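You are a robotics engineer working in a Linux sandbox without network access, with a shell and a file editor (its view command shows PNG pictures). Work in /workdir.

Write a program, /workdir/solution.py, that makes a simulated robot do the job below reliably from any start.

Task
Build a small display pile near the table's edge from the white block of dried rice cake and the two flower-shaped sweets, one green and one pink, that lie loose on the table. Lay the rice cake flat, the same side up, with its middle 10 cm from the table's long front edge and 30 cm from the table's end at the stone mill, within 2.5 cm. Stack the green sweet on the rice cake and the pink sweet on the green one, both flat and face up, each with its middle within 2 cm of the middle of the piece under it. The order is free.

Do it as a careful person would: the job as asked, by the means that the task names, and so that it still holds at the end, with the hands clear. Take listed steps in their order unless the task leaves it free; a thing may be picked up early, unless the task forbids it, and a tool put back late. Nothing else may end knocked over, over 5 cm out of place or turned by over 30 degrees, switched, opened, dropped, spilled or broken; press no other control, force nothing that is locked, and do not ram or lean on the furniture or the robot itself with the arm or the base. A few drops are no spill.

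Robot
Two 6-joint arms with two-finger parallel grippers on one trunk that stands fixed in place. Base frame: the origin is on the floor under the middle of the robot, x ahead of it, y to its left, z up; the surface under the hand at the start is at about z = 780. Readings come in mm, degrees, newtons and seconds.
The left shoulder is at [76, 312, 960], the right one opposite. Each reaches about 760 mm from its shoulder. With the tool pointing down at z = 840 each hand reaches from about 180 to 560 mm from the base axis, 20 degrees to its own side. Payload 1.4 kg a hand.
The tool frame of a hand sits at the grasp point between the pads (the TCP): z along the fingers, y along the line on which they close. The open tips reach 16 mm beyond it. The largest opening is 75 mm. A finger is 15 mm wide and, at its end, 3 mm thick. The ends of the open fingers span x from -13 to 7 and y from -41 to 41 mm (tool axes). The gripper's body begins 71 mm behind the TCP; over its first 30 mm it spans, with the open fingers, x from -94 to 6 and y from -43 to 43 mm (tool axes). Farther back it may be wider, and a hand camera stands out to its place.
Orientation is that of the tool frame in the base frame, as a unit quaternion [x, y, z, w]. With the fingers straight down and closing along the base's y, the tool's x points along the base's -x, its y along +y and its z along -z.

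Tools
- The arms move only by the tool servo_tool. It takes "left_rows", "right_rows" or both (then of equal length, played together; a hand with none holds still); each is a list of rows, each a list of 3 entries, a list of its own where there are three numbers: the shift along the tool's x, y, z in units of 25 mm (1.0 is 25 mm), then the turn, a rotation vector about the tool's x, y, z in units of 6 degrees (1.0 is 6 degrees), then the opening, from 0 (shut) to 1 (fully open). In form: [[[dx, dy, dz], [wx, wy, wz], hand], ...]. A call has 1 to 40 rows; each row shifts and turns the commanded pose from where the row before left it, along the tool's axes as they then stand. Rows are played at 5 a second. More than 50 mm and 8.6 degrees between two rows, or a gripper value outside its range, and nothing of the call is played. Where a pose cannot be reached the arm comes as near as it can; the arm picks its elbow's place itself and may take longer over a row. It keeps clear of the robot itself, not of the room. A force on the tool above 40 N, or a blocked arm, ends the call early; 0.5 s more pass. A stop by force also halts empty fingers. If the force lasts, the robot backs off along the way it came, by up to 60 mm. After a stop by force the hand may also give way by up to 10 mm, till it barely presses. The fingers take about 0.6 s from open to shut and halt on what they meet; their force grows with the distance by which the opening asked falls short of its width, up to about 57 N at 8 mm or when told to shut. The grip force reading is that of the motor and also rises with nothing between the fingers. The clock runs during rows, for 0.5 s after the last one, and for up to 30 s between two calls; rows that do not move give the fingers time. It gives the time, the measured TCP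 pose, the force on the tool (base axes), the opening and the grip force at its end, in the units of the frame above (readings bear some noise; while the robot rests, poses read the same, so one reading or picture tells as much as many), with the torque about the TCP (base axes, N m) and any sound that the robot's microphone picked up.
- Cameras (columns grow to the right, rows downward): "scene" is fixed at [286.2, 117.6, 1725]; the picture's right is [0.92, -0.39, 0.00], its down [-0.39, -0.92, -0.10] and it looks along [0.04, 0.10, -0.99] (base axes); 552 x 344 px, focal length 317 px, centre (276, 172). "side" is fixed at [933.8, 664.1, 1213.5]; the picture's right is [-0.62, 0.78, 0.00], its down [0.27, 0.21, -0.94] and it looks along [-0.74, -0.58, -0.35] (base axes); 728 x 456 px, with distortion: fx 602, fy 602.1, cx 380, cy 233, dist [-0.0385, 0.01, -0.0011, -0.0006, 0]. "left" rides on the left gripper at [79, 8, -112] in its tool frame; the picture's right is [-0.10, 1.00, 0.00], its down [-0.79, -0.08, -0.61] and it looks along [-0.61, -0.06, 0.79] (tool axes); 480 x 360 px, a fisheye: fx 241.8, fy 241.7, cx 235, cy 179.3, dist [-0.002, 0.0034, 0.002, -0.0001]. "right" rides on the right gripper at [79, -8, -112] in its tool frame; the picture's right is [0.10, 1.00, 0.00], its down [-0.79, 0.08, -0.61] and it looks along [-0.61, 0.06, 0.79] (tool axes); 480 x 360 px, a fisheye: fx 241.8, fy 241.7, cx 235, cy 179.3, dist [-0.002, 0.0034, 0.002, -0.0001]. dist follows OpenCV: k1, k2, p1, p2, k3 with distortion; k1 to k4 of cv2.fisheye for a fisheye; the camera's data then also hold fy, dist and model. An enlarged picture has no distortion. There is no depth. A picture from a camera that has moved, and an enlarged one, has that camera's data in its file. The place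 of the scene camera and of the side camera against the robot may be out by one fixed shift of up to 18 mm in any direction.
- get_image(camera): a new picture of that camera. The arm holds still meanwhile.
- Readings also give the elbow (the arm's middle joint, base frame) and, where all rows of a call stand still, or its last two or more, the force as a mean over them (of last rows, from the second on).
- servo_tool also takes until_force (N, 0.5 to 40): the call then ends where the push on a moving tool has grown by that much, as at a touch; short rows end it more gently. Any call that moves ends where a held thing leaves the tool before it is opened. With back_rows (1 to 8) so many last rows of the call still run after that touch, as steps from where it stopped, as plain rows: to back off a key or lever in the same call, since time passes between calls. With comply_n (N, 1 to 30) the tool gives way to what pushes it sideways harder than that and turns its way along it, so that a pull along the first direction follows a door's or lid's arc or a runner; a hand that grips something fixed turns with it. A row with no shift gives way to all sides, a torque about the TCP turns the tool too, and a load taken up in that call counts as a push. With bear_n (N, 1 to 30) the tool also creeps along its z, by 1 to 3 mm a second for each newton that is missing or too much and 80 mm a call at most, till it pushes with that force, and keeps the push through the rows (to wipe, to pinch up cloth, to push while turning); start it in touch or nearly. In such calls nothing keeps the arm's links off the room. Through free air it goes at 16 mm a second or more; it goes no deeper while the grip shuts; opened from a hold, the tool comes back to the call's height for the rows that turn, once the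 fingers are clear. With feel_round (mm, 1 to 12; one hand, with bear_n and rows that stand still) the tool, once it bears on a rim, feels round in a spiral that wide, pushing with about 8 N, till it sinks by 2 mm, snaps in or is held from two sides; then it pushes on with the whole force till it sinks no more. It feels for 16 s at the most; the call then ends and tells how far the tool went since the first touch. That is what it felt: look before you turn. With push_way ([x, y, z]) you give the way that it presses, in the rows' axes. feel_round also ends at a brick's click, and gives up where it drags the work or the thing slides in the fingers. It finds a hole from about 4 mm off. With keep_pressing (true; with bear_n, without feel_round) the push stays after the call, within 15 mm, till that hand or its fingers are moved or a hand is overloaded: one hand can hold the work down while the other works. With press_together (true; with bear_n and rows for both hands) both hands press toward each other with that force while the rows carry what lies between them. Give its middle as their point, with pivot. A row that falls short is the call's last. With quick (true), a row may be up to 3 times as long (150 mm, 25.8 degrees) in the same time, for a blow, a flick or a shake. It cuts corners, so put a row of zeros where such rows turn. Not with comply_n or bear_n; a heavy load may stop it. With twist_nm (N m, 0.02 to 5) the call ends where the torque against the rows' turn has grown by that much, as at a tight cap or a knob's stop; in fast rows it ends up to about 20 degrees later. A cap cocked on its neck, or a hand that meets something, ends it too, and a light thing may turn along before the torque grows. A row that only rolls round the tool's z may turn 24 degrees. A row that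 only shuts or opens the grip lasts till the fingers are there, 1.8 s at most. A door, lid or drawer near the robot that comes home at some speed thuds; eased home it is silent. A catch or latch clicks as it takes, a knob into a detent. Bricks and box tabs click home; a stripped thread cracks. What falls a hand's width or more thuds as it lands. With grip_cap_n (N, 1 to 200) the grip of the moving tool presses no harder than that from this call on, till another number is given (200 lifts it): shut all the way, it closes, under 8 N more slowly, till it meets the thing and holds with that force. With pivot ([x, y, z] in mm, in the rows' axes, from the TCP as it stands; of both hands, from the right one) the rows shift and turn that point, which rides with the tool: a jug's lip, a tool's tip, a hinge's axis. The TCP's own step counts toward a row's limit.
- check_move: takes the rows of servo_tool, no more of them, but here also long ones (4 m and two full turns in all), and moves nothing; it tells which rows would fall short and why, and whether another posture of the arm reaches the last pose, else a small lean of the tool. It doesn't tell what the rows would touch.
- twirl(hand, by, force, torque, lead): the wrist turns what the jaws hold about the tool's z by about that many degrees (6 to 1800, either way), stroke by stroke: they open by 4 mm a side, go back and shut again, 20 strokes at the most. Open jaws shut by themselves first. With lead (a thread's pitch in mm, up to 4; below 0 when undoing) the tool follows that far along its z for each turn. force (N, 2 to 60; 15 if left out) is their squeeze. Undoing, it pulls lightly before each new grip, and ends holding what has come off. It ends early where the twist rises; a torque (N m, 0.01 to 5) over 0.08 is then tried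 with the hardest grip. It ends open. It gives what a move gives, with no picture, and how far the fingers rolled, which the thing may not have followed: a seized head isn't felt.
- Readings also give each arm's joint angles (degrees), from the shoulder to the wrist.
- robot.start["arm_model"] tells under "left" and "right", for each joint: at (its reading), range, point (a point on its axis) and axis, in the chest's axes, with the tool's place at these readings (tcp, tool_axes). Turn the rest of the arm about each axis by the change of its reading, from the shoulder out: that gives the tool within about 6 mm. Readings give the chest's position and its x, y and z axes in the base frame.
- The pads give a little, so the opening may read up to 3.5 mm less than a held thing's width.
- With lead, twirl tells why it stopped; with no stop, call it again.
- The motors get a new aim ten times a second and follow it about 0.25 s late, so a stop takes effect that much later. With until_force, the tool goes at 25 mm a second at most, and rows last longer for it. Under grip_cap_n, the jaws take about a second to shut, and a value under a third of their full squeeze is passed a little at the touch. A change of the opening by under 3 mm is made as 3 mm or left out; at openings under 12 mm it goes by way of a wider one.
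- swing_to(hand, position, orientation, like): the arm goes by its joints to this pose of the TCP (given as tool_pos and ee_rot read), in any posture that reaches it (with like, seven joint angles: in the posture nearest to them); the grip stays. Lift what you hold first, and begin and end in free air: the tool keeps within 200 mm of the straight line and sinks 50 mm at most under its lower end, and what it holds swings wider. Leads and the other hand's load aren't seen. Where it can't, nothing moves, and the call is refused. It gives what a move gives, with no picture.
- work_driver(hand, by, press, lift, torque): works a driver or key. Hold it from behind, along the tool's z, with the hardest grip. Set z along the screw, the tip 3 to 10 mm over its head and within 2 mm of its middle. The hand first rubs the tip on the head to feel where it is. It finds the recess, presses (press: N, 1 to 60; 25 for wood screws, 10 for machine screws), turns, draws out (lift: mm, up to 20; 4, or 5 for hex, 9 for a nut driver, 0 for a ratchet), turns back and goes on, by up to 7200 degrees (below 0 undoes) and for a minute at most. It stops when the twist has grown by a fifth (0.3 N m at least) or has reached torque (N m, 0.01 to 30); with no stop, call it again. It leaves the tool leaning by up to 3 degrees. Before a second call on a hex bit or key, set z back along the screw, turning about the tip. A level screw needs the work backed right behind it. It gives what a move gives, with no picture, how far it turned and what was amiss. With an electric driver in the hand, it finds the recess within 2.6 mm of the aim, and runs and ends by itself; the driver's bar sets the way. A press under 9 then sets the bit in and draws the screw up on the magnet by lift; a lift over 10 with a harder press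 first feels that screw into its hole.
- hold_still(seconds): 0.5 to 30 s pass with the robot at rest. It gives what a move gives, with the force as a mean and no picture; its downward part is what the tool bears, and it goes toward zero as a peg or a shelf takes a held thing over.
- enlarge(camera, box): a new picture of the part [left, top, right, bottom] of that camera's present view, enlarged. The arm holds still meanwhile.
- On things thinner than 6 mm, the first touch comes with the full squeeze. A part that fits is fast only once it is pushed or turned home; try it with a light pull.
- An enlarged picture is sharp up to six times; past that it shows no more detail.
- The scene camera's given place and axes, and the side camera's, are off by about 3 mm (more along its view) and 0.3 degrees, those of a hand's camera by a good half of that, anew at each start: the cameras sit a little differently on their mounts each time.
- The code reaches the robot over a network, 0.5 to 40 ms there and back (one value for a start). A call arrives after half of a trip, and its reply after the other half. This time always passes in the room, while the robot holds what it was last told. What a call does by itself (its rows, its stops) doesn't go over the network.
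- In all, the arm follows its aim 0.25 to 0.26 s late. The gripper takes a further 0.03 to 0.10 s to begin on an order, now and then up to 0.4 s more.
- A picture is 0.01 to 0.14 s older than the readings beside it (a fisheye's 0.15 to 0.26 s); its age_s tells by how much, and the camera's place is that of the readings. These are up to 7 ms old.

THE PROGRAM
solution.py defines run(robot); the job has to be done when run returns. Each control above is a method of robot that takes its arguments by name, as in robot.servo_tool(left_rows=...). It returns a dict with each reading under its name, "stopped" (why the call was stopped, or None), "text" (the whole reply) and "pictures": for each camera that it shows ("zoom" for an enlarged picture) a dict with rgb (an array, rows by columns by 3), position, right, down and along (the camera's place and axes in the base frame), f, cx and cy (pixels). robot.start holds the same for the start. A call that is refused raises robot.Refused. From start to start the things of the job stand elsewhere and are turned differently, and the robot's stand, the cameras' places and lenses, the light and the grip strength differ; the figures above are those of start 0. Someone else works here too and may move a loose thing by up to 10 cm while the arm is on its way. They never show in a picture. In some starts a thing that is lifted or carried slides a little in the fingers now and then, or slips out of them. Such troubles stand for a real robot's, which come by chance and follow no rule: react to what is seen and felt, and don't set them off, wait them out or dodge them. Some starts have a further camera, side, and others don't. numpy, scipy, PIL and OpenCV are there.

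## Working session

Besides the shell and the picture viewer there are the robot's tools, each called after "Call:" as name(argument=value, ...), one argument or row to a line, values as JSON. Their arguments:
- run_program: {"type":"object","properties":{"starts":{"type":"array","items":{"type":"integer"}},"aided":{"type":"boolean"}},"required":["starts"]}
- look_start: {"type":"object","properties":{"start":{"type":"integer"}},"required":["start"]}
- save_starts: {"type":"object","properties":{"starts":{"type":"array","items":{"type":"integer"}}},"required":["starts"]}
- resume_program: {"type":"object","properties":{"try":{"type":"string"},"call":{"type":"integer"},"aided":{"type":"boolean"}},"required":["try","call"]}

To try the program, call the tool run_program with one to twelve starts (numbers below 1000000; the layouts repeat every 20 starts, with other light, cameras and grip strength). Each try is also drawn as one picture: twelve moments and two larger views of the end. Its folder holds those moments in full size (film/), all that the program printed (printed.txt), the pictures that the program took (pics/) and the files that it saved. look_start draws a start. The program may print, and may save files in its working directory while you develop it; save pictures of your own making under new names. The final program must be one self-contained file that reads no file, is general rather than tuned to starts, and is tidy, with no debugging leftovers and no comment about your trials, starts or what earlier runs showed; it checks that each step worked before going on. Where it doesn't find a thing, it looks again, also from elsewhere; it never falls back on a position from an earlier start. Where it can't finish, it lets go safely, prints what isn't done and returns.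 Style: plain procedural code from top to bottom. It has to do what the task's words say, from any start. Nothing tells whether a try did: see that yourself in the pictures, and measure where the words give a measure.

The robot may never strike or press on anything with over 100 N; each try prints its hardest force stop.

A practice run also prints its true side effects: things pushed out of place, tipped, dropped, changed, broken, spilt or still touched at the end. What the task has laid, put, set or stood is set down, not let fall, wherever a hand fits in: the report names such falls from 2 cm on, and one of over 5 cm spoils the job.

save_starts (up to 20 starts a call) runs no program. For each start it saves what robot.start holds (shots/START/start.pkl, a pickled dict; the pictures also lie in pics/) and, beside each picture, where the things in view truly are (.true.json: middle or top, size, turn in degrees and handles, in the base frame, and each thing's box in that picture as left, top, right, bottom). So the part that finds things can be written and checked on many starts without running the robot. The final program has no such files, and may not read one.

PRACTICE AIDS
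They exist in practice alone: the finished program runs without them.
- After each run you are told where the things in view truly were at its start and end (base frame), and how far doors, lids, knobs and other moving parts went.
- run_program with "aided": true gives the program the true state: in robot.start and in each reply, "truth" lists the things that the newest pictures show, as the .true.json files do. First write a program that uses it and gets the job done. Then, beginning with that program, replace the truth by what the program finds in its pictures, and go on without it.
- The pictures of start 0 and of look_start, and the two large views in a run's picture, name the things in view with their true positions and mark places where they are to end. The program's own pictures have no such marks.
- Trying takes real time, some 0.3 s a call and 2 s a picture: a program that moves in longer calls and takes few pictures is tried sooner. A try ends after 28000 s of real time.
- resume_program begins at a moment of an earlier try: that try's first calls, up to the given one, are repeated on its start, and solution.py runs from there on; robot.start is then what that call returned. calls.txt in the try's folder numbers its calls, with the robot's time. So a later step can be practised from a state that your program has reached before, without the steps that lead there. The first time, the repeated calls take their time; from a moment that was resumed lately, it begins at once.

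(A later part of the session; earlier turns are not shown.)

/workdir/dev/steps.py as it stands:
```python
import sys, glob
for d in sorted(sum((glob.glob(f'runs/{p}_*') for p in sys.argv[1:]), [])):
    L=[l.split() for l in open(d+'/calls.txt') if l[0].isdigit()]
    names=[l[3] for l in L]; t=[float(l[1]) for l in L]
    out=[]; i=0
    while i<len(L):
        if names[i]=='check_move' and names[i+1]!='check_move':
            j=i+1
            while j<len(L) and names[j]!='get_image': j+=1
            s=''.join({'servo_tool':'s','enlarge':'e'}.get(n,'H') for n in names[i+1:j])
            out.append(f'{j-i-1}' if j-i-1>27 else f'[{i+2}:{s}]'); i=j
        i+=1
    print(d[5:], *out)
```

Call:
run_program(
  starts=[5001,5002,5003,5004,5005,5006,5007,5009,5012,5013,5014,5019],
)

```text
start 5001: the program ran to its end; ended at 136 s after 122 calls; force stops 0; side effects: none; picture: runs/046_start5001/film.png
truly, at the start (base frame, mm): dried rice cake middle [337.0, 60.0, 787.0], turned 106.0 degrees; table front strip top [410.0, 280.0, 780.0], turned -90.0 degrees; pressed sugar sweet middle [474.0, -27.0, 786.0], turned -83.0 degrees; pressed sugar sweet middle [343.0, -20.0, 786.0], turned -137.0 degrees; tin lid middle [630.0, -170.0, 859.0], turned -98.0 degrees; teaspoon middle [565.0, 80.0, 787.0], turned -84.0 degrees; soybean tin middle [630.0, -170.0, 822.0], turned -98.0 degrees; wooden paddle middle [575.0, 282.0, 784.0], turned -86.0 degrees; tin lid middle [630.0, -380.0, 859.0], turned -98.0 degrees; kitchen timer dial middle [660.0, 190.0, 828.0], turned to 0.0 degrees (shut 0.0, open 355.0); soybean flour tin middle [630.0, -380.0, 822.0], turned -98.0 degrees
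truly, at the end (base frame, mm): dried rice cake middle [368.0, -170.0, 787.0], turned 102.0 degrees; table front strip top [410.0, 280.0, 780.0], turned -90.0 degrees; pressed sugar sweet middle [367.0, -170.0, 801.0], turned -95.0 degrees; pressed sugar sweet middle [366.0, -170.0, 814.0], turned -168.0 degrees; tin lid middle [630.0, -380.0, 859.0], turned -98.0 degrees; soybean flour tin middle [630.0, -380.0, 822.0], turned -98.0 degrees
truly, parts that move: kitchen timer dial turns from 0 (shut) to 355 (open) degrees: 0 at the start, 0 to 0 on the way, 0 at the end; induction plate heat dial turns from 210 (shut) to 0 (open) degrees: 210 at the start, 210 to 210 on the way, 210 at the end
The pile is built.

start 5002: the program ran to its end; ended at 141 s after 124 calls; force stops 0; side effects: none; picture: runs/046_start5002/film.png
truly, at the start (base frame, mm): dried rice cake middle [336.0, 22.0, 787.0], turned 90.0 degrees; table front strip top [460.0, 330.0, 780.0], turned -90.0 degrees; pressed sugar sweet middle [555.0, -95.0, 786.0], turned -13.0 degrees; pressed sugar sweet middle [437.0, -12.0, 786.0], turned 162.0 degrees; teaspoon middle [615.0, 130.0, 787.0], turned -84.0 degrees; tin lid middle [680.0, -120.0, 859.0], turned -98.0 degrees; tin lid middle [680.0, -330.0, 859.0], turned -98.0 degrees; soybean tin middle [680.0, -120.0, 822.0], turned -98.0 degrees; soybean flour tin middle [680.0, -330.0, 822.0], turned -98.0 degrees; wooden paddle middle [625.0, 332.0, 784.0], turned -86.0 degrees; kitchen timer dial middle [710.0, 240.0, 828.0], turned to 0.0 degrees (shut 0.0, open 355.0); kitchen timer middle [710.0, 240.0, 797.0], turned -90.0 degrees
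truly, at the end (base frame, mm): dried rice cake middle [418.0, -115.0, 787.0], turned 103.0 degrees; table front strip top [460.0, 330.0, 780.0], turned -90.0 degrees; pressed sugar sweet middle [420.0, -116.0, 801.0], turned -22.0 degrees; pressed sugar sweet middle [422.0, -117.0, 814.0], turned 87.0 degrees
truly, parts that move: kitchen timer dial turns from 0 (shut) to 355 (open) degrees: 0 at the start, 0 to 0 on the way, 0 at the end; induction plate heat dial turns from 210 (shut) to 0 (open) degrees: 210 at the start, 210 to 210 on the way, 210 at the end
The pile is built.

start 5003: the program ran to its end; ended at 144 s after 124 calls; force stops 0; side effects: none; picture: runs/046_start5003/film.png
truly, at the start (base frame, mm): dried rice cake middle [521.0, 207.0, 787.0], turned -140.0 degrees; table front strip top [460.0, 380.0, 780.0], turned -90.0 degrees; pressed sugar sweet middle [552.0, 53.0, 786.0], turned -15.0 degrees; pressed sugar sweet middle [340.0, 149.0, 786.0], turned -179.0 degrees; teaspoon middle [615.0, 180.0, 787.0], turned -84.0 degrees; wooden paddle middle [625.0, 382.0, 784.0], turned -86.0 degrees; kitchen timer dial middle [710.0, 290.0, 828.0], turned to 0.0 degrees (shut 0.0, open 355.0); kitchen timer middle [710.0, 290.0, 797.0], turned -90.0 degrees; tin lid middle [680.0, -70.0, 859.0], turned -98.0 degrees
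truly, at the end (base frame, mm): dried rice cake middle [411.0, -76.0, 787.0], turned -113.0 degrees; table front strip top [460.0, 380.0, 780.0], turned -90.0 degrees; pressed sugar sweet middle [410.0, -73.0, 801.0], turned -46.0 degrees; pressed sugar sweet middle [410.0, -76.0, 814.0], turned 134.0 degrees; wooden paddle middle [625.0, 382.0, 784.0], turned -86.0 degrees
truly, parts that move: kitchen timer dial turns from 0 (shut) to 355 (open) degrees: 0 at the start, 0 to 0 on the way, 0 at the end; induction plate heat dial turns from 210 (shut) to 0 (open) degrees: 210 at the start, 210 to 210 on the way, 210 at the end; kitchen scale tare button slides from 0 (shut) to 2 (open) mm: -0 at the start, -0 to -0 on the way, -0 at the end
The pile is built.

start 5004: the program ran to its end; ended at 179 s after 152 calls; force stops 0; side effects: none; picture: runs/046_start5004/film.png
truly, at the start (base frame, mm): dried rice cake middle [360.0, 138.0, 787.0], turned 80.0 degrees; table front strip top [410.0, 280.0, 780.0], turned -90.0 degrees; pressed sugar sweet middle [502.0, -26.0, 786.0], turned 49.0 degrees; pressed sugar sweet middle [386.0, -37.0, 786.0], turned -138.0 degrees; teaspoon middle [565.0, 80.0, 787.0], turned -84.0 degrees; wooden paddle middle [575.0, 282.0, 784.0], turned -86.0 degrees; kitchen timer dial middle [660.0, 190.0, 828.0], turned to 0.0 degrees (shut 0.0, open 355.0); kitchen timer middle [660.0, 190.0, 797.0], turned -90.0 degrees; tin lid middle [630.0, -170.0, 859.0], turned -98.0 degrees; tin lid middle [655.0, 360.0, 859.0], turned -98.0 degrees; soybean tin middle [630.0, -170.0, 822.0], turned -98.0 degrees; matcha tin middle [655.0, 360.0, 822.0], turned -98.0 degrees
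truly, at the end (base frame, mm): dried rice cake middle [375.0, -167.0, 787.0], turned 34.0 degrees; table front strip top [410.0, 280.0, 780.0], turned -90.0 degrees; pressed sugar sweet middle [375.0, -164.0, 801.0], turned 13.0 degrees; pressed sugar sweet middle [375.0, -166.0, 814.0], turned -134.0 degrees; tin lid middle [630.0, -380.0, 859.0], turned -98.0 degrees; kitchen scale tare button middle [632.0, 460.0, 799.0], slid to -0.0 (shut 0.0, open 2.0); soybean flour tin middle [630.0, -380.0, 822.0], turned -98.0 degrees; tin lid middle [655.0, 360.0, 859.0], turned -98.0 degrees
truly, parts that move: kitchen timer dial turns from 0 (shut) to 355 (open) degrees: 0 at the start, 0 to 0 on the way, 0 at the end; kitchen scale tare button slides from 0 (shut) to 2 (open) mm: -0 at the start, -0 to -0 on the way, -0 at the end; induction plate heat dial turns from 210 (shut) to 0 (open) degrees: 210 at the start, 210 to 210 on the way, 210 at the end
The pile is built.

start 5005: the program ran to its end; ended at 180 s after 157 calls; force stops 0; side effects: none; picture: runs/046_start5005/film.png
truly, at the start (base frame, mm): dried rice cake middle [317.0, 81.0, 787.0], turned -128.0 degrees; table front strip top [360.0, 280.0, 780.0], turned -90.0 degrees; pressed sugar sweet middle [418.0, 31.0, 786.0], turned -58.0 degrees; pressed sugar sweet middle [387.0, -108.0, 786.0], turned 152.0 degrees; tin lid middle [580.0, -170.0, 859.0], turned -98.0 degrees; soybean tin middle [580.0, -170.0, 822.0], turned -98.0 degrees; tin lid middle [580.0, -380.0, 859.0], turned -98.0 degrees; teaspoon middle [515.0, 80.0, 787.0], turned -84.0 degrees; soybean flour tin middle [580.0, -380.0, 822.0], turned -98.0 degrees; wooden paddle middle [525.0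, 282.0, 784.0], turned -86.0 degrees; kitchen timer dial middle [610.0, 190.0, 828.0], turned to 0.0 degrees (shut 0.0, open 355.0); kitchen timer middle [610.0, 190.0, 797.0], turned -90.0 degrees
truly, at the end (base frame, mm): dried rice cake middle [323.0, -168.0, 787.0], turned 103.0 degrees; table front strip top [360.0, 280.0, 780.0], turned -90.0 degrees; pressed sugar sweet middle [324.0, -169.0, 801.0], turned -96.0 degrees; pressed sugar sweet middle [324.0, -167.0, 814.0], turned 117.0 degrees; tin lid middle [580.0, -380.0, 859.0], turned -98.0 degrees; kitchen scale tare button middle [582.0, 460.0, 799.0], slid to -0.0 (shut 0.0, open 2.0); soybean flour tin middle [580.0, -380.0, 822.0], turned -98.0 degrees; tin lid middle [605.0, 360.0, 859.0], turned -98.0 degrees; matcha tin middle [605.0, 360.0, 822.0], turned -98.0 degrees; wooden paddle middle [525.0, 282.0, 784.0], turned -86.0 degrees; kitchen scale middle [665.0, 520.0, 789.0], turned -87.0 degrees
truly, parts that move: kitchen timer dial turns from 0 (shut) to 355 (open) degrees: 0 at the start, 0 to 0 on the way, 0 at the end; kitchen scale tare button slides from 0 (shut) to 2 (open) mm: -0 at the start, -0 to -0 on the way, -0 at the end; induction plate heat dial turns from 210 (shut) to 0 (open) degrees: 210 at the start, 210 to 210 on the way, 210 at the end
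The pile is built.

start 5006: the program ran to its end; ended at 188 s after 161 calls; force stops 0; side effects: none; picture: runs/046_start5006/film.png
truly, at the start (base frame, mm): dried rice cake middle [369.0, 133.0, 787.0], turned 164.0 degrees; table front strip top [360.0, 330.0, 780.0], turned -90.0 degrees; pressed sugar sweet middle [440.0, 2.0, 786.0], turned -163.0 degrees; pressed sugar sweet middle [320.0, -49.0, 786.0], turned -178.0 degrees; tin lid middle [580.0, -120.0, 859.0], turned -98.0 degrees; soybean tin middle [580.0, -120.0, 822.0], turned -98.0 degrees; teaspoon middle [515.0, 130.0, 787.0], turned -84.0 degrees; tin lid middle [580.0, -330.0, 859.0], turned -98.0 degrees; soybean flour tin middle [580.0, -330.0, 822.0], turned -98.0 degrees; wooden paddle middle [525.0, 332.0, 784.0], turned -86.0 degrees; kitchen timer dial middle [610.0, 240.0, 828.0], turned to 0.0 degrees (shut 0.0, open 355.0); kitchen timer middle [610.0, 240.0, 797.0], turned -90.0 degrees
truly, at the end (base frame, mm): dried rice cake middle [322.0, -113.0, 787.0], turned 109.0 degrees; table front strip top [360.0, 330.0, 780.0], turned -90.0 degrees; pressed sugar sweet middle [323.0, -112.0, 801.0], turned 163.0 degrees; pressed sugar sweet middle [324.0, -113.0, 814.0], turned 161.0 degrees; kitchen scale tare button middle [582.0, 510.0, 799.0], slid to -0.0 (shut 0.0, open 2.0); tin lid middle [605.0, 410.0, 859.0], turned -98.0 degrees; tin lid middle [580.0, -330.0, 859.0], turned -98.0 degrees; wooden paddle middle [525.0, 332.0, 784.0], turned -86.0 degrees; matcha tin middle [605.0, 410.0, 822.0], turned -98.0 degrees; soybean flour tin middle [580.0, -330.0, 822.0], turned -98.0 degrees; kitchen scale middle [665.0, 570.0, 789.0], turned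 -87.0 degrees
truly, parts that move: kitchen timer dial turns from 0 (shut) to 355 (open) degrees: 0 at the start, 0 to 0 on the way, 0 at the end; kitchen scale tare button slides from 0 (shut) to 2 (open) mm: -0 at the start, -0 to -0 on the way, -0 at the end
The pile is built.

start 5007: the program ran to its end; ended at 153 s after 128 calls; force stops 0; side effects: none; picture: runs/046_start5007/film.png
truly, at the start (base frame, mm): dried rice cake middle [422.0, 169.0, 787.0], turned -13.0 degrees; table front strip top [410.0, 330.0, 780.0], turned -90.0 degrees; pressed sugar sweet middle [483.0, -12.0, 786.0], turned 142.0 degrees; pressed sugar sweet middle [460.0, 49.0, 786.0], turned -28.0 degrees; teaspoon middle [565.0, 130.0, 787.0], turned -84.0 degrees; wooden paddle middle [575.0, 332.0, 784.0], turned -86.0 degrees; tin lid middle [630.0, -120.0, 859.0], turned -98.0 degrees; kitchen timer dial middle [660.0, 240.0, 828.0], turned to 0.0 degrees (shut 0.0, open 355.0); kitchen timer middle [660.0, 240.0, 797.0], turned -90.0 degrees; soybean tin middle [630.0, -120.0, 822.0], turned -98.0 degrees
truly, at the end (base frame, mm): dried rice cake middle [369.0, -109.0, 787.0], turned 36.0 degrees; table front strip top [410.0, 330.0, 780.0], turned -90.0 degrees; pressed sugar sweet middle [359.0, -113.0, 801.0], turned 124.0 degrees; pressed sugar sweet middle [363.0, -119.0, 814.0], turned -55.0 degrees; kitchen scale tare button middle [632.0, 510.0, 799.0], slid to -0.0 (shut 0.0, open 2.0); tin lid middle [655.0, 410.0, 859.0], turned -98.0 degrees; tin lid middle [630.0, -330.0, 859.0], turned -98.0 degrees; wooden paddle middle [575.0, 332.0, 784.0], turned -86.0 degrees; matcha tin middle [655.0, 410.0, 822.0], turned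 -98.0 degrees; soybean flour tin middle [630.0, -330.0, 822.0], turned -98.0 degrees
truly, parts that move: kitchen timer dial turns from 0 (shut) to 355 (open) degrees: 0 at the start, 0 to 0 on the way, 0 at the end; kitchen scale tare button slides from 0 (shut) to 2 (open) mm: -0 at the start, -0 to -0 on the way, -0 at the end; induction plate heat dial turns from 210 (shut) to 0 (open) degrees: 210 at the start, 210 to 210 on the way, 210 at the end
The pile is built.

start 5009: the program ran to its end; ended at 176 s after 153 calls; force stops 0; side effects: none; picture: runs/046_start5009/film.png
truly, at the start (base frame, mm): dried rice cake middle [391.0, 187.0, 787.0], turned 42.0 degrees; table front strip top [460.0, 330.0, 780.0], turned -90.0 degrees; pressed sugar sweet middle [550.0, 99.0, 786.0], turned -121.0 degrees; pressed sugar sweet middle [366.0, 88.0, 786.0], turned 117.0 degrees; wooden paddle middle [625.0, 332.0, 784.0], turned -86.0 degrees; teaspoon middle [615.0, 130.0, 787.0], turned -84.0 degrees; tin lid middle [680.0, -120.0, 859.0], turned -98.0 degrees; soybean tin middle [680.0, -120.0, 822.0], turned -98.0 degrees; kitchen timer dial middle [710.0, 240.0, 828.0], turned to 0.0 degrees (shut 0.0, open 355.0); kitchen timer middle [710.0, 240.0, 797.0], turned -90.0 degrees; tin lid middle [705.0, 410.0, 859.0], turned -98.0 degrees; matcha tin middle [705.0, 410.0, 822.0], turned -98.0 degrees; tin lid middle [680.0, -330.0, 859.0], turned -98.0 degrees
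truly, at the end (base frame, mm): dried rice cake middle [420.0, -106.0, 787.0], turned 43.0 degrees; table front strip top [460.0, 330.0, 780.0], turned -90.0 degrees; pressed sugar sweet middle [419.0, -106.0, 801.0], turned -155.0 degrees; pressed sugar sweet middle [421.0, -105.0, 814.0], turned 86.0 degrees
truly, parts that move: kitchen timer dial turns from 0 (shut) to 355 (open) degrees: 0 at the start, 0 to 0 on the way, 0 at the end; induction plate heat dial turns from 210 (shut) to 0 (open) degrees: 210 at the start, 210 to 210 on the way, 210 at the end
The pile is built.

start 5012: the program ran to its end; ended at 191 s after 160 calls; force stops 0; side effects: none; picture: runs/046_start5012/film.png
truly, at the start (base frame, mm): dried rice cake middle [419.0, 202.0, 787.0], turned -102.0 degrees; table front strip top [410.0, 330.0, 780.0], turned -90.0 degrees; pressed sugar sweet middle [533.0, 2.0, 786.0], turned 68.0 degrees; pressed sugar sweet middle [386.0, 6.0, 786.0], turned -39.0 degrees; teaspoon middle [565.0, 130.0, 787.0], turned -84.0 degrees; wooden paddle middle [575.0, 332.0, 784.0], turned -86.0 degrees; tin lid middle [630.0, -120.0, 859.0], turned -98.0 degrees; kitchen timer dial middle [660.0, 240.0, 828.0], turned to 0.0 degrees (shut 0.0, open 355.0); kitchen timer middle [660.0, 240.0, 797.0], turned -90.0 degrees; soybean tin middle [630.0, -120.0, 822.0], turned -98.0 degrees; tin lid middle [655.0, 410.0, 859.0], turned -98.0 degrees; tin lid middle [630.0, -330.0, 859.0], turned -98.0 degrees; matcha tin middle [655.0, 410.0, 822.0], turned -98.0 degrees; soybean flour tin middle [630.0, -330.0, 822.0], turned -98.0 degrees; induction plate heat dial middle [739.0, 90.0, 817.0], turned to 210.0 degrees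 (shut 210.0, open 0.0)
truly, at the end (base frame, mm): dried rice cake middle [371.0, -126.0, 787.0], turned -144.0 degrees; table front strip top [410.0, 330.0, 780.0], turned -90.0 degrees; pressed sugar sweet middle [373.0, -124.0, 801.0], turned 50.0 degrees; pressed sugar sweet middle [373.0, -126.0, 814.0], turned -60.0 degrees; kitchen scale tare button middle [632.0, 510.0, 799.0], slid to -0.0 (shut 0.0, open 2.0); tin lid middle [655.0, 410.0, 859.0], turned -98.0 degrees; tin lid middle [630.0, -330.0, 859.0], turned -98.0 degrees; wooden paddle middle [575.0, 332.0, 784.0], turned -86.0 degrees; matcha tin middle [655.0, 410.0, 822.0], turned -98.0 degrees; soybean flour tin middle [630.0, -330.0, 822.0], turned -98.0 degrees
truly, parts that move: kitchen timer dial turns from 0 (shut) to 355 (open) degrees: 0 at the start, 0 to 0 on the way, 0 at the end; induction plate heat dial turns from 210 (shut) to 0 (open) degrees: 210 at the start, 210 to 210 on the way, 210 at the end; kitchen scale tare button slides from 0 (shut) to 2 (open) mm: -0 at the start, -0 to -0 on the way, -0 at the end
The pile is built.

start 5013: the program ran to its end; ended at 220 s after 188 calls; force stops 0; side effects: none; picture: runs/046_start5013/film.png
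truly, at the start (base frame, mm): dried rice cake middle [420.0, 22.0, 787.0], turned 16.0 degrees; table front strip top [410.0, 330.0, 780.0], turned -90.0 degrees; pressed sugar sweet middle [500.0, -92.0, 786.0], turned -4.0 degrees; pressed sugar sweet middle [334.0, -57.0, 786.0], turned 100.0 degrees; tin lid middle [630.0, -330.0, 859.0], turned -98.0 degrees; teaspoon middle [565.0, 130.0, 787.0], turned -84.0 degrees; soybean flour tin middle [630.0, -330.0, 822.0], turned -98.0 degrees; tin lid middle [630.0, -120.0, 859.0], turned -98.0 degrees; soybean tin middle [630.0, -120.0, 822.0], turned -98.0 degrees; wooden paddle middle [575.0, 332.0, 784.0], turned -86.0 degrees; kitchen timer dial middle [660.0, 240.0, 828.0], turned to 0.0 degrees (shut 0.0, open 355.0); kitchen timer middle [660.0, 240.0, 797.0], turned -90.0 degrees; small dish middle [758.0, -230.0, 792.0], turned -90.0 degrees
truly, at the end (base frame, mm): dried rice cake middle [364.0, -117.0, 787.0], turned 36.0 degrees; table front strip top [410.0, 330.0, 780.0], turned -90.0 degrees; pressed sugar sweet middle [363.0, -119.0, 801.0], turned -19.0 degrees; pressed sugar sweet middle [361.0, -119.0, 814.0], turned 58.0 degrees; kitchen scale tare button middle [632.0, 510.0, 799.0], slid to -0.0 (shut 0.0, open 2.0); tin lid middle [655.0, 410.0, 859.0], turned -98.0 degrees; tin lid middle [630.0, -330.0, 859.0], turned -98.0 degrees; wooden paddle middle [575.0, 332.0, 784.0], turned -86.0 degrees; matcha tin middle [655.0, 410.0, 822.0], turned -98.0 degrees; soybean flour tin middle [630.0, -330.0, 822.0], turned -98.0 degrees
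truly, parts that move: kitchen timer dial turns from 0 (shut) to 355 (open) degrees: 0 at the start, 0 to 0 on the way, 0 at the end; kitchen scale tare button slides from 0 (shut) to 2 (open) mm: -0 at the start, -0 to -0 on the way, -0 at the end; induction plate heat dial turns from 210 (shut) to 0 (open) degrees: 210 at the start, 210 to 210 on the way, 210 at the end
The pile is built.

start 5014: the program ran to its end; ended at 162 s after 137 calls; force stops 0; side effects: none; picture: runs/046_start5014/film.png
truly, at the start (base frame, mm): dried rice cake middle [316.0, 127.0, 787.0], turned 131.0 degrees; table front strip top [410.0, 280.0, 780.0], turned -90.0 degrees; pressed sugar sweet middle [510.0, -32.0, 786.0], turned 97.0 degrees; pressed sugar sweet middle [361.0, 27.0, 786.0], turned 79.0 degrees; tin lid middle [630.0, -170.0, 859.0], turned -98.0 degrees; soybean tin middle [630.0, -170.0, 822.0], turned -98.0 degrees; teaspoon middle [565.0, 80.0, 787.0], turned -84.0 degrees; wooden paddle middle [575.0, 282.0, 784.0], turned -86.0 degrees; tin lid middle [630.0, -380.0, 859.0], turned -98.0 degrees; kitchen timer dial middle [660.0, 190.0, 828.0], turned to 0.0 degrees (shut 0.0, open 355.0); soybean flour tin middle [630.0, -380.0, 822.0], turned -98.0 degrees; kitchen timer middle [660.0, 190.0, 797.0], turned -90.0 degrees; tin lid middle [655.0, 360.0, 859.0], turned -98.0 degrees; matcha tin middle [655.0, 360.0, 822.0], turned -98.0 degrees; small dish middle [758.0, -280.0, 792.0], turned -90.0 degrees
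truly, at the end (base frame, mm): dried rice cake middle [371.0, -172.0, 787.0], turned 100.0 degrees; table front strip top [410.0, 280.0, 780.0], turned -90.0 degrees; pressed sugar sweet middle [372.0, -169.0, 801.0], turned 82.0 degrees; pressed sugar sweet middle [371.0, -168.0, 814.0], turned 47.0 degrees; tin lid middle [630.0, -380.0, 859.0], turned -98.0 degrees; kitchen scale tare button middle [632.0, 460.0, 799.0], slid to -0.0 (shut 0.0, open 2.0); soybean flour tin middle [630.0, -380.0, 822.0], turned -98.0 degrees; tin lid middle [655.0, 360.0, 859.0], turned -98.0 degrees; matcha tin middle [655.0, 360.0, 822.0], turned -98.0 degrees; wooden paddle middle [575.0, 282.0, 784.0], turned -86.0 degrees
truly, parts that move: kitchen timer dial turns from 0 (shut) to 355 (open) degrees: 0 at the start, 0 to 0 on the way, 0 at the end; kitchen scale tare button slides from 0 (shut) to 2 (open) mm: -0 at the start, -0 to -0 on the way, -0 at the end; induction plate heat dial turns from 210 (shut) to 0 (open) degrees: 210 at the start, 210 to 210 on the way, 210 at the end
The pile is built.

start 5019: the program ran to its end; ended at 135 s after 117 calls; force stops 0; side effects: none; picture: runs/046_start5019/film.png
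truly, at the start (base frame, mm): dried rice cake middle [321.0, 224.0, 787.0], turned 19.0 degrees; table front strip top [410.0, 380.0, 780.0], turned -90.0 degrees; pressed sugar sweet middle [396.0, 31.0, 786.0], turned -105.0 degrees; pressed sugar sweet middle [316.0, 4.0, 786.0], turned -121.0 degrees; teaspoon middle [565.0, 180.0, 787.0], turned -84.0 degrees; tin lid middle [630.0, -70.0, 859.0], turned -98.0 degrees; soybean tin middle [630.0, -70.0, 822.0], turned -98.0 degrees; wooden paddle middle [575.0, 382.0, 784.0], turned -86.0 degrees; kitchen timer dial middle [660.0, 290.0, 828.0], turned to 0.0 degrees (shut 0.0, open 355.0); tin lid middle [630.0, -280.0, 859.0], turned -98.0 degrees; kitchen timer middle [660.0, 290.0, 797.0], turned -90.0 degrees; soybean flour tin middle [630.0, -280.0, 822.0], turned -98.0 degrees
truly, at the end (base frame, mm): dried rice cake middle [372.0, -69.0, 787.0], turned 37.0 degrees; table front strip top [410.0, 380.0, 780.0], turned -90.0 degrees; pressed sugar sweet middle [371.0, -70.0, 801.0], turned -121.0 degrees; pressed sugar sweet middle [371.0, -69.0, 814.0], turned -160.0 degrees; wooden paddle middle [575.0, 382.0, 784.0], turned -86.0 degrees; tin lid middle [655.0, 460.0, 859.0], turned -98.0 degrees; kitchen scale tare button middle [632.0, 560.0, 799.0], slid to -0.0 (shut 0.0, open 2.0); tin lid middle [630.0, -280.0, 859.0], turned -98.0 degrees
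truly, parts that move: kitchen timer dial turns from 0 (shut) to 355 (open) degrees: 0 at the start, 0 to 0 on the way, 0 at the end; kitchen scale tare button slides from 0 (shut) to 2 (open) mm: -0 at the start, -0 to -0 on the way, -0 at the end; induction plate heat dial turns from 210 (shut) to 0 (open) degrees: 210 at the start, 210 to 210 on the way, 210 at the end
The pile is built.
```

```bash
cd /workdir; python dev/steps.py 046; grep -c hold_still runs/046_*/calls.txt; cmp solution.py dev/main.py && echo clean
```

```text
046_start5001 38 36 28
046_start5002 41 33 29
046_start5003 35 34 35
046_start5004 36 30 [105:ssesessss] 30
046_start5005 39 35 [92:ssesesesesssssesesessssess] [123:ssesesesessssesesesssssess]
046_start5006 33 43 30 30
046_start5007 32 36 40
046_start5009 [29:ssesessss] 34 32 31
046_start5012 34 37 33 31
046_start5013 39 36 32 29
046_start5014 [8:ssesessss] 39 34 29
046_start5019 34 29 28
runs/046_start5001/calls.txt:0
runs/046_start5002/calls.txt:0
runs/046_start5003/calls.txt:0
runs/046_start5004/calls.txt:0
runs/046_start5005/calls.txt:0
runs/046_start5006/calls.txt:0
runs/046_start5007/calls.txt:0
runs/046_start5009/calls.txt:0
runs/046_start5012/calls.txt:0
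runs/046_start5013/calls.txt:0
runs/046_start5014/calls.txt:0
runs/046_start5019/calls.txt:0
clean
```

```bash
cd /workdir && tail -3 runs/045_start3036/calls.txt; python - <<'E'
import glob
from PIL import Image, ImageDraw
ds=sorted(glob.glob('runs/046_*'))
sheet=Image.new('RGB',(6*210,2*210))
for i,d in enumerate(ds):
    f=sorted(glob.glob(d+'/pics/*_zoom.png'))[-1]
    im=Image.open(f).convert('RGB').resize((210,210)); ImageDraw.Draw(im).text((3,3),d[-4:],fill='white')
    sheet.paste(im,(i%6*210,i//6*210))
sheet.save('pics/final_piles.png')
E
```

```text
38 42.0 s servo_tool
39 44.4 s servo_tool
40 47.9 s hold_still
```

View /workdir/pics/final_piles.png

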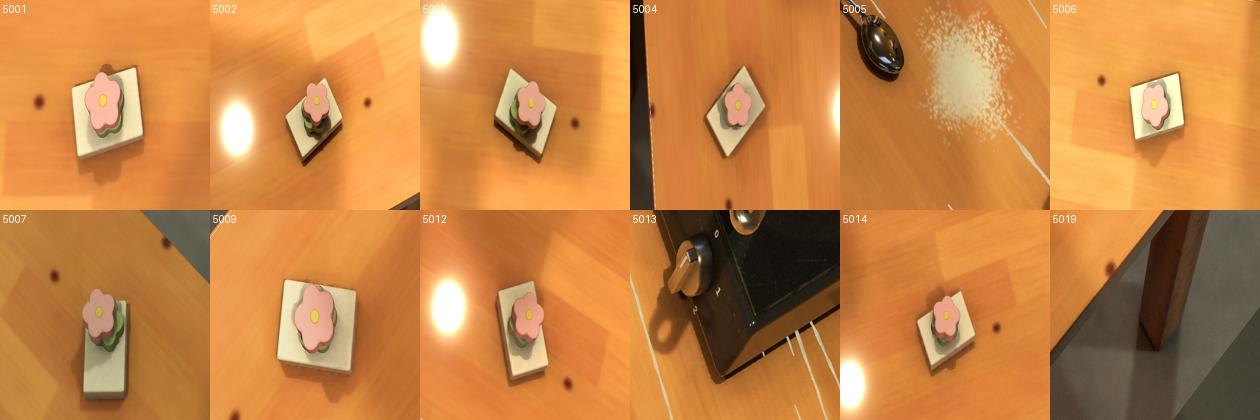

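```bash
cd /workdir && python - <<'E'
import glob
from PIL import Image, ImageDraw
sheet=Image.new('RGB',(2*3*210,210))
for i,s in enumerate((5005,5013,5019)):
    d=f'runs/046_start{s}'
    last=sorted(glob.glob(d+'/pics/*_scene.png'))[-1]
    zs=[f for f in sorted(glob.glob(d+'/pics/*_zoom.png')) if f>last][:2]
    for j,f in enumerate(zs):
        im=Image.open(f).convert('RGB').resize((210,210)); ImageDraw.Draw(im).text((3,3),str(s),fill='white')
        sheet.paste(im,((2*i+j)*210,0))
sheet.save('pics/final_piles2.png')
E
cmp solution.py runs/046_start5019/solution.py && echo "solution.py is the version tried"
```

```text
solution.py is the version tried
```

View /workdir/pics/final_piles2.png

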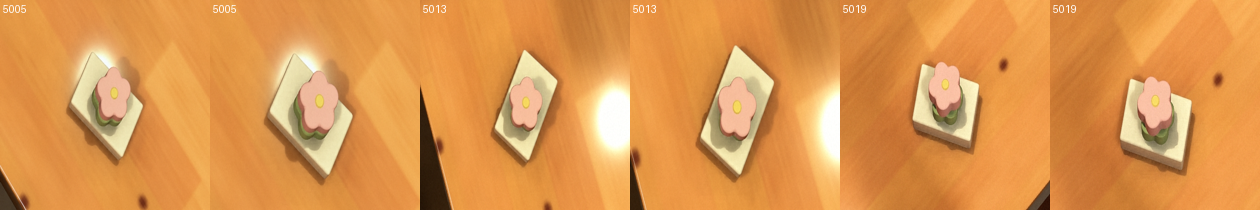

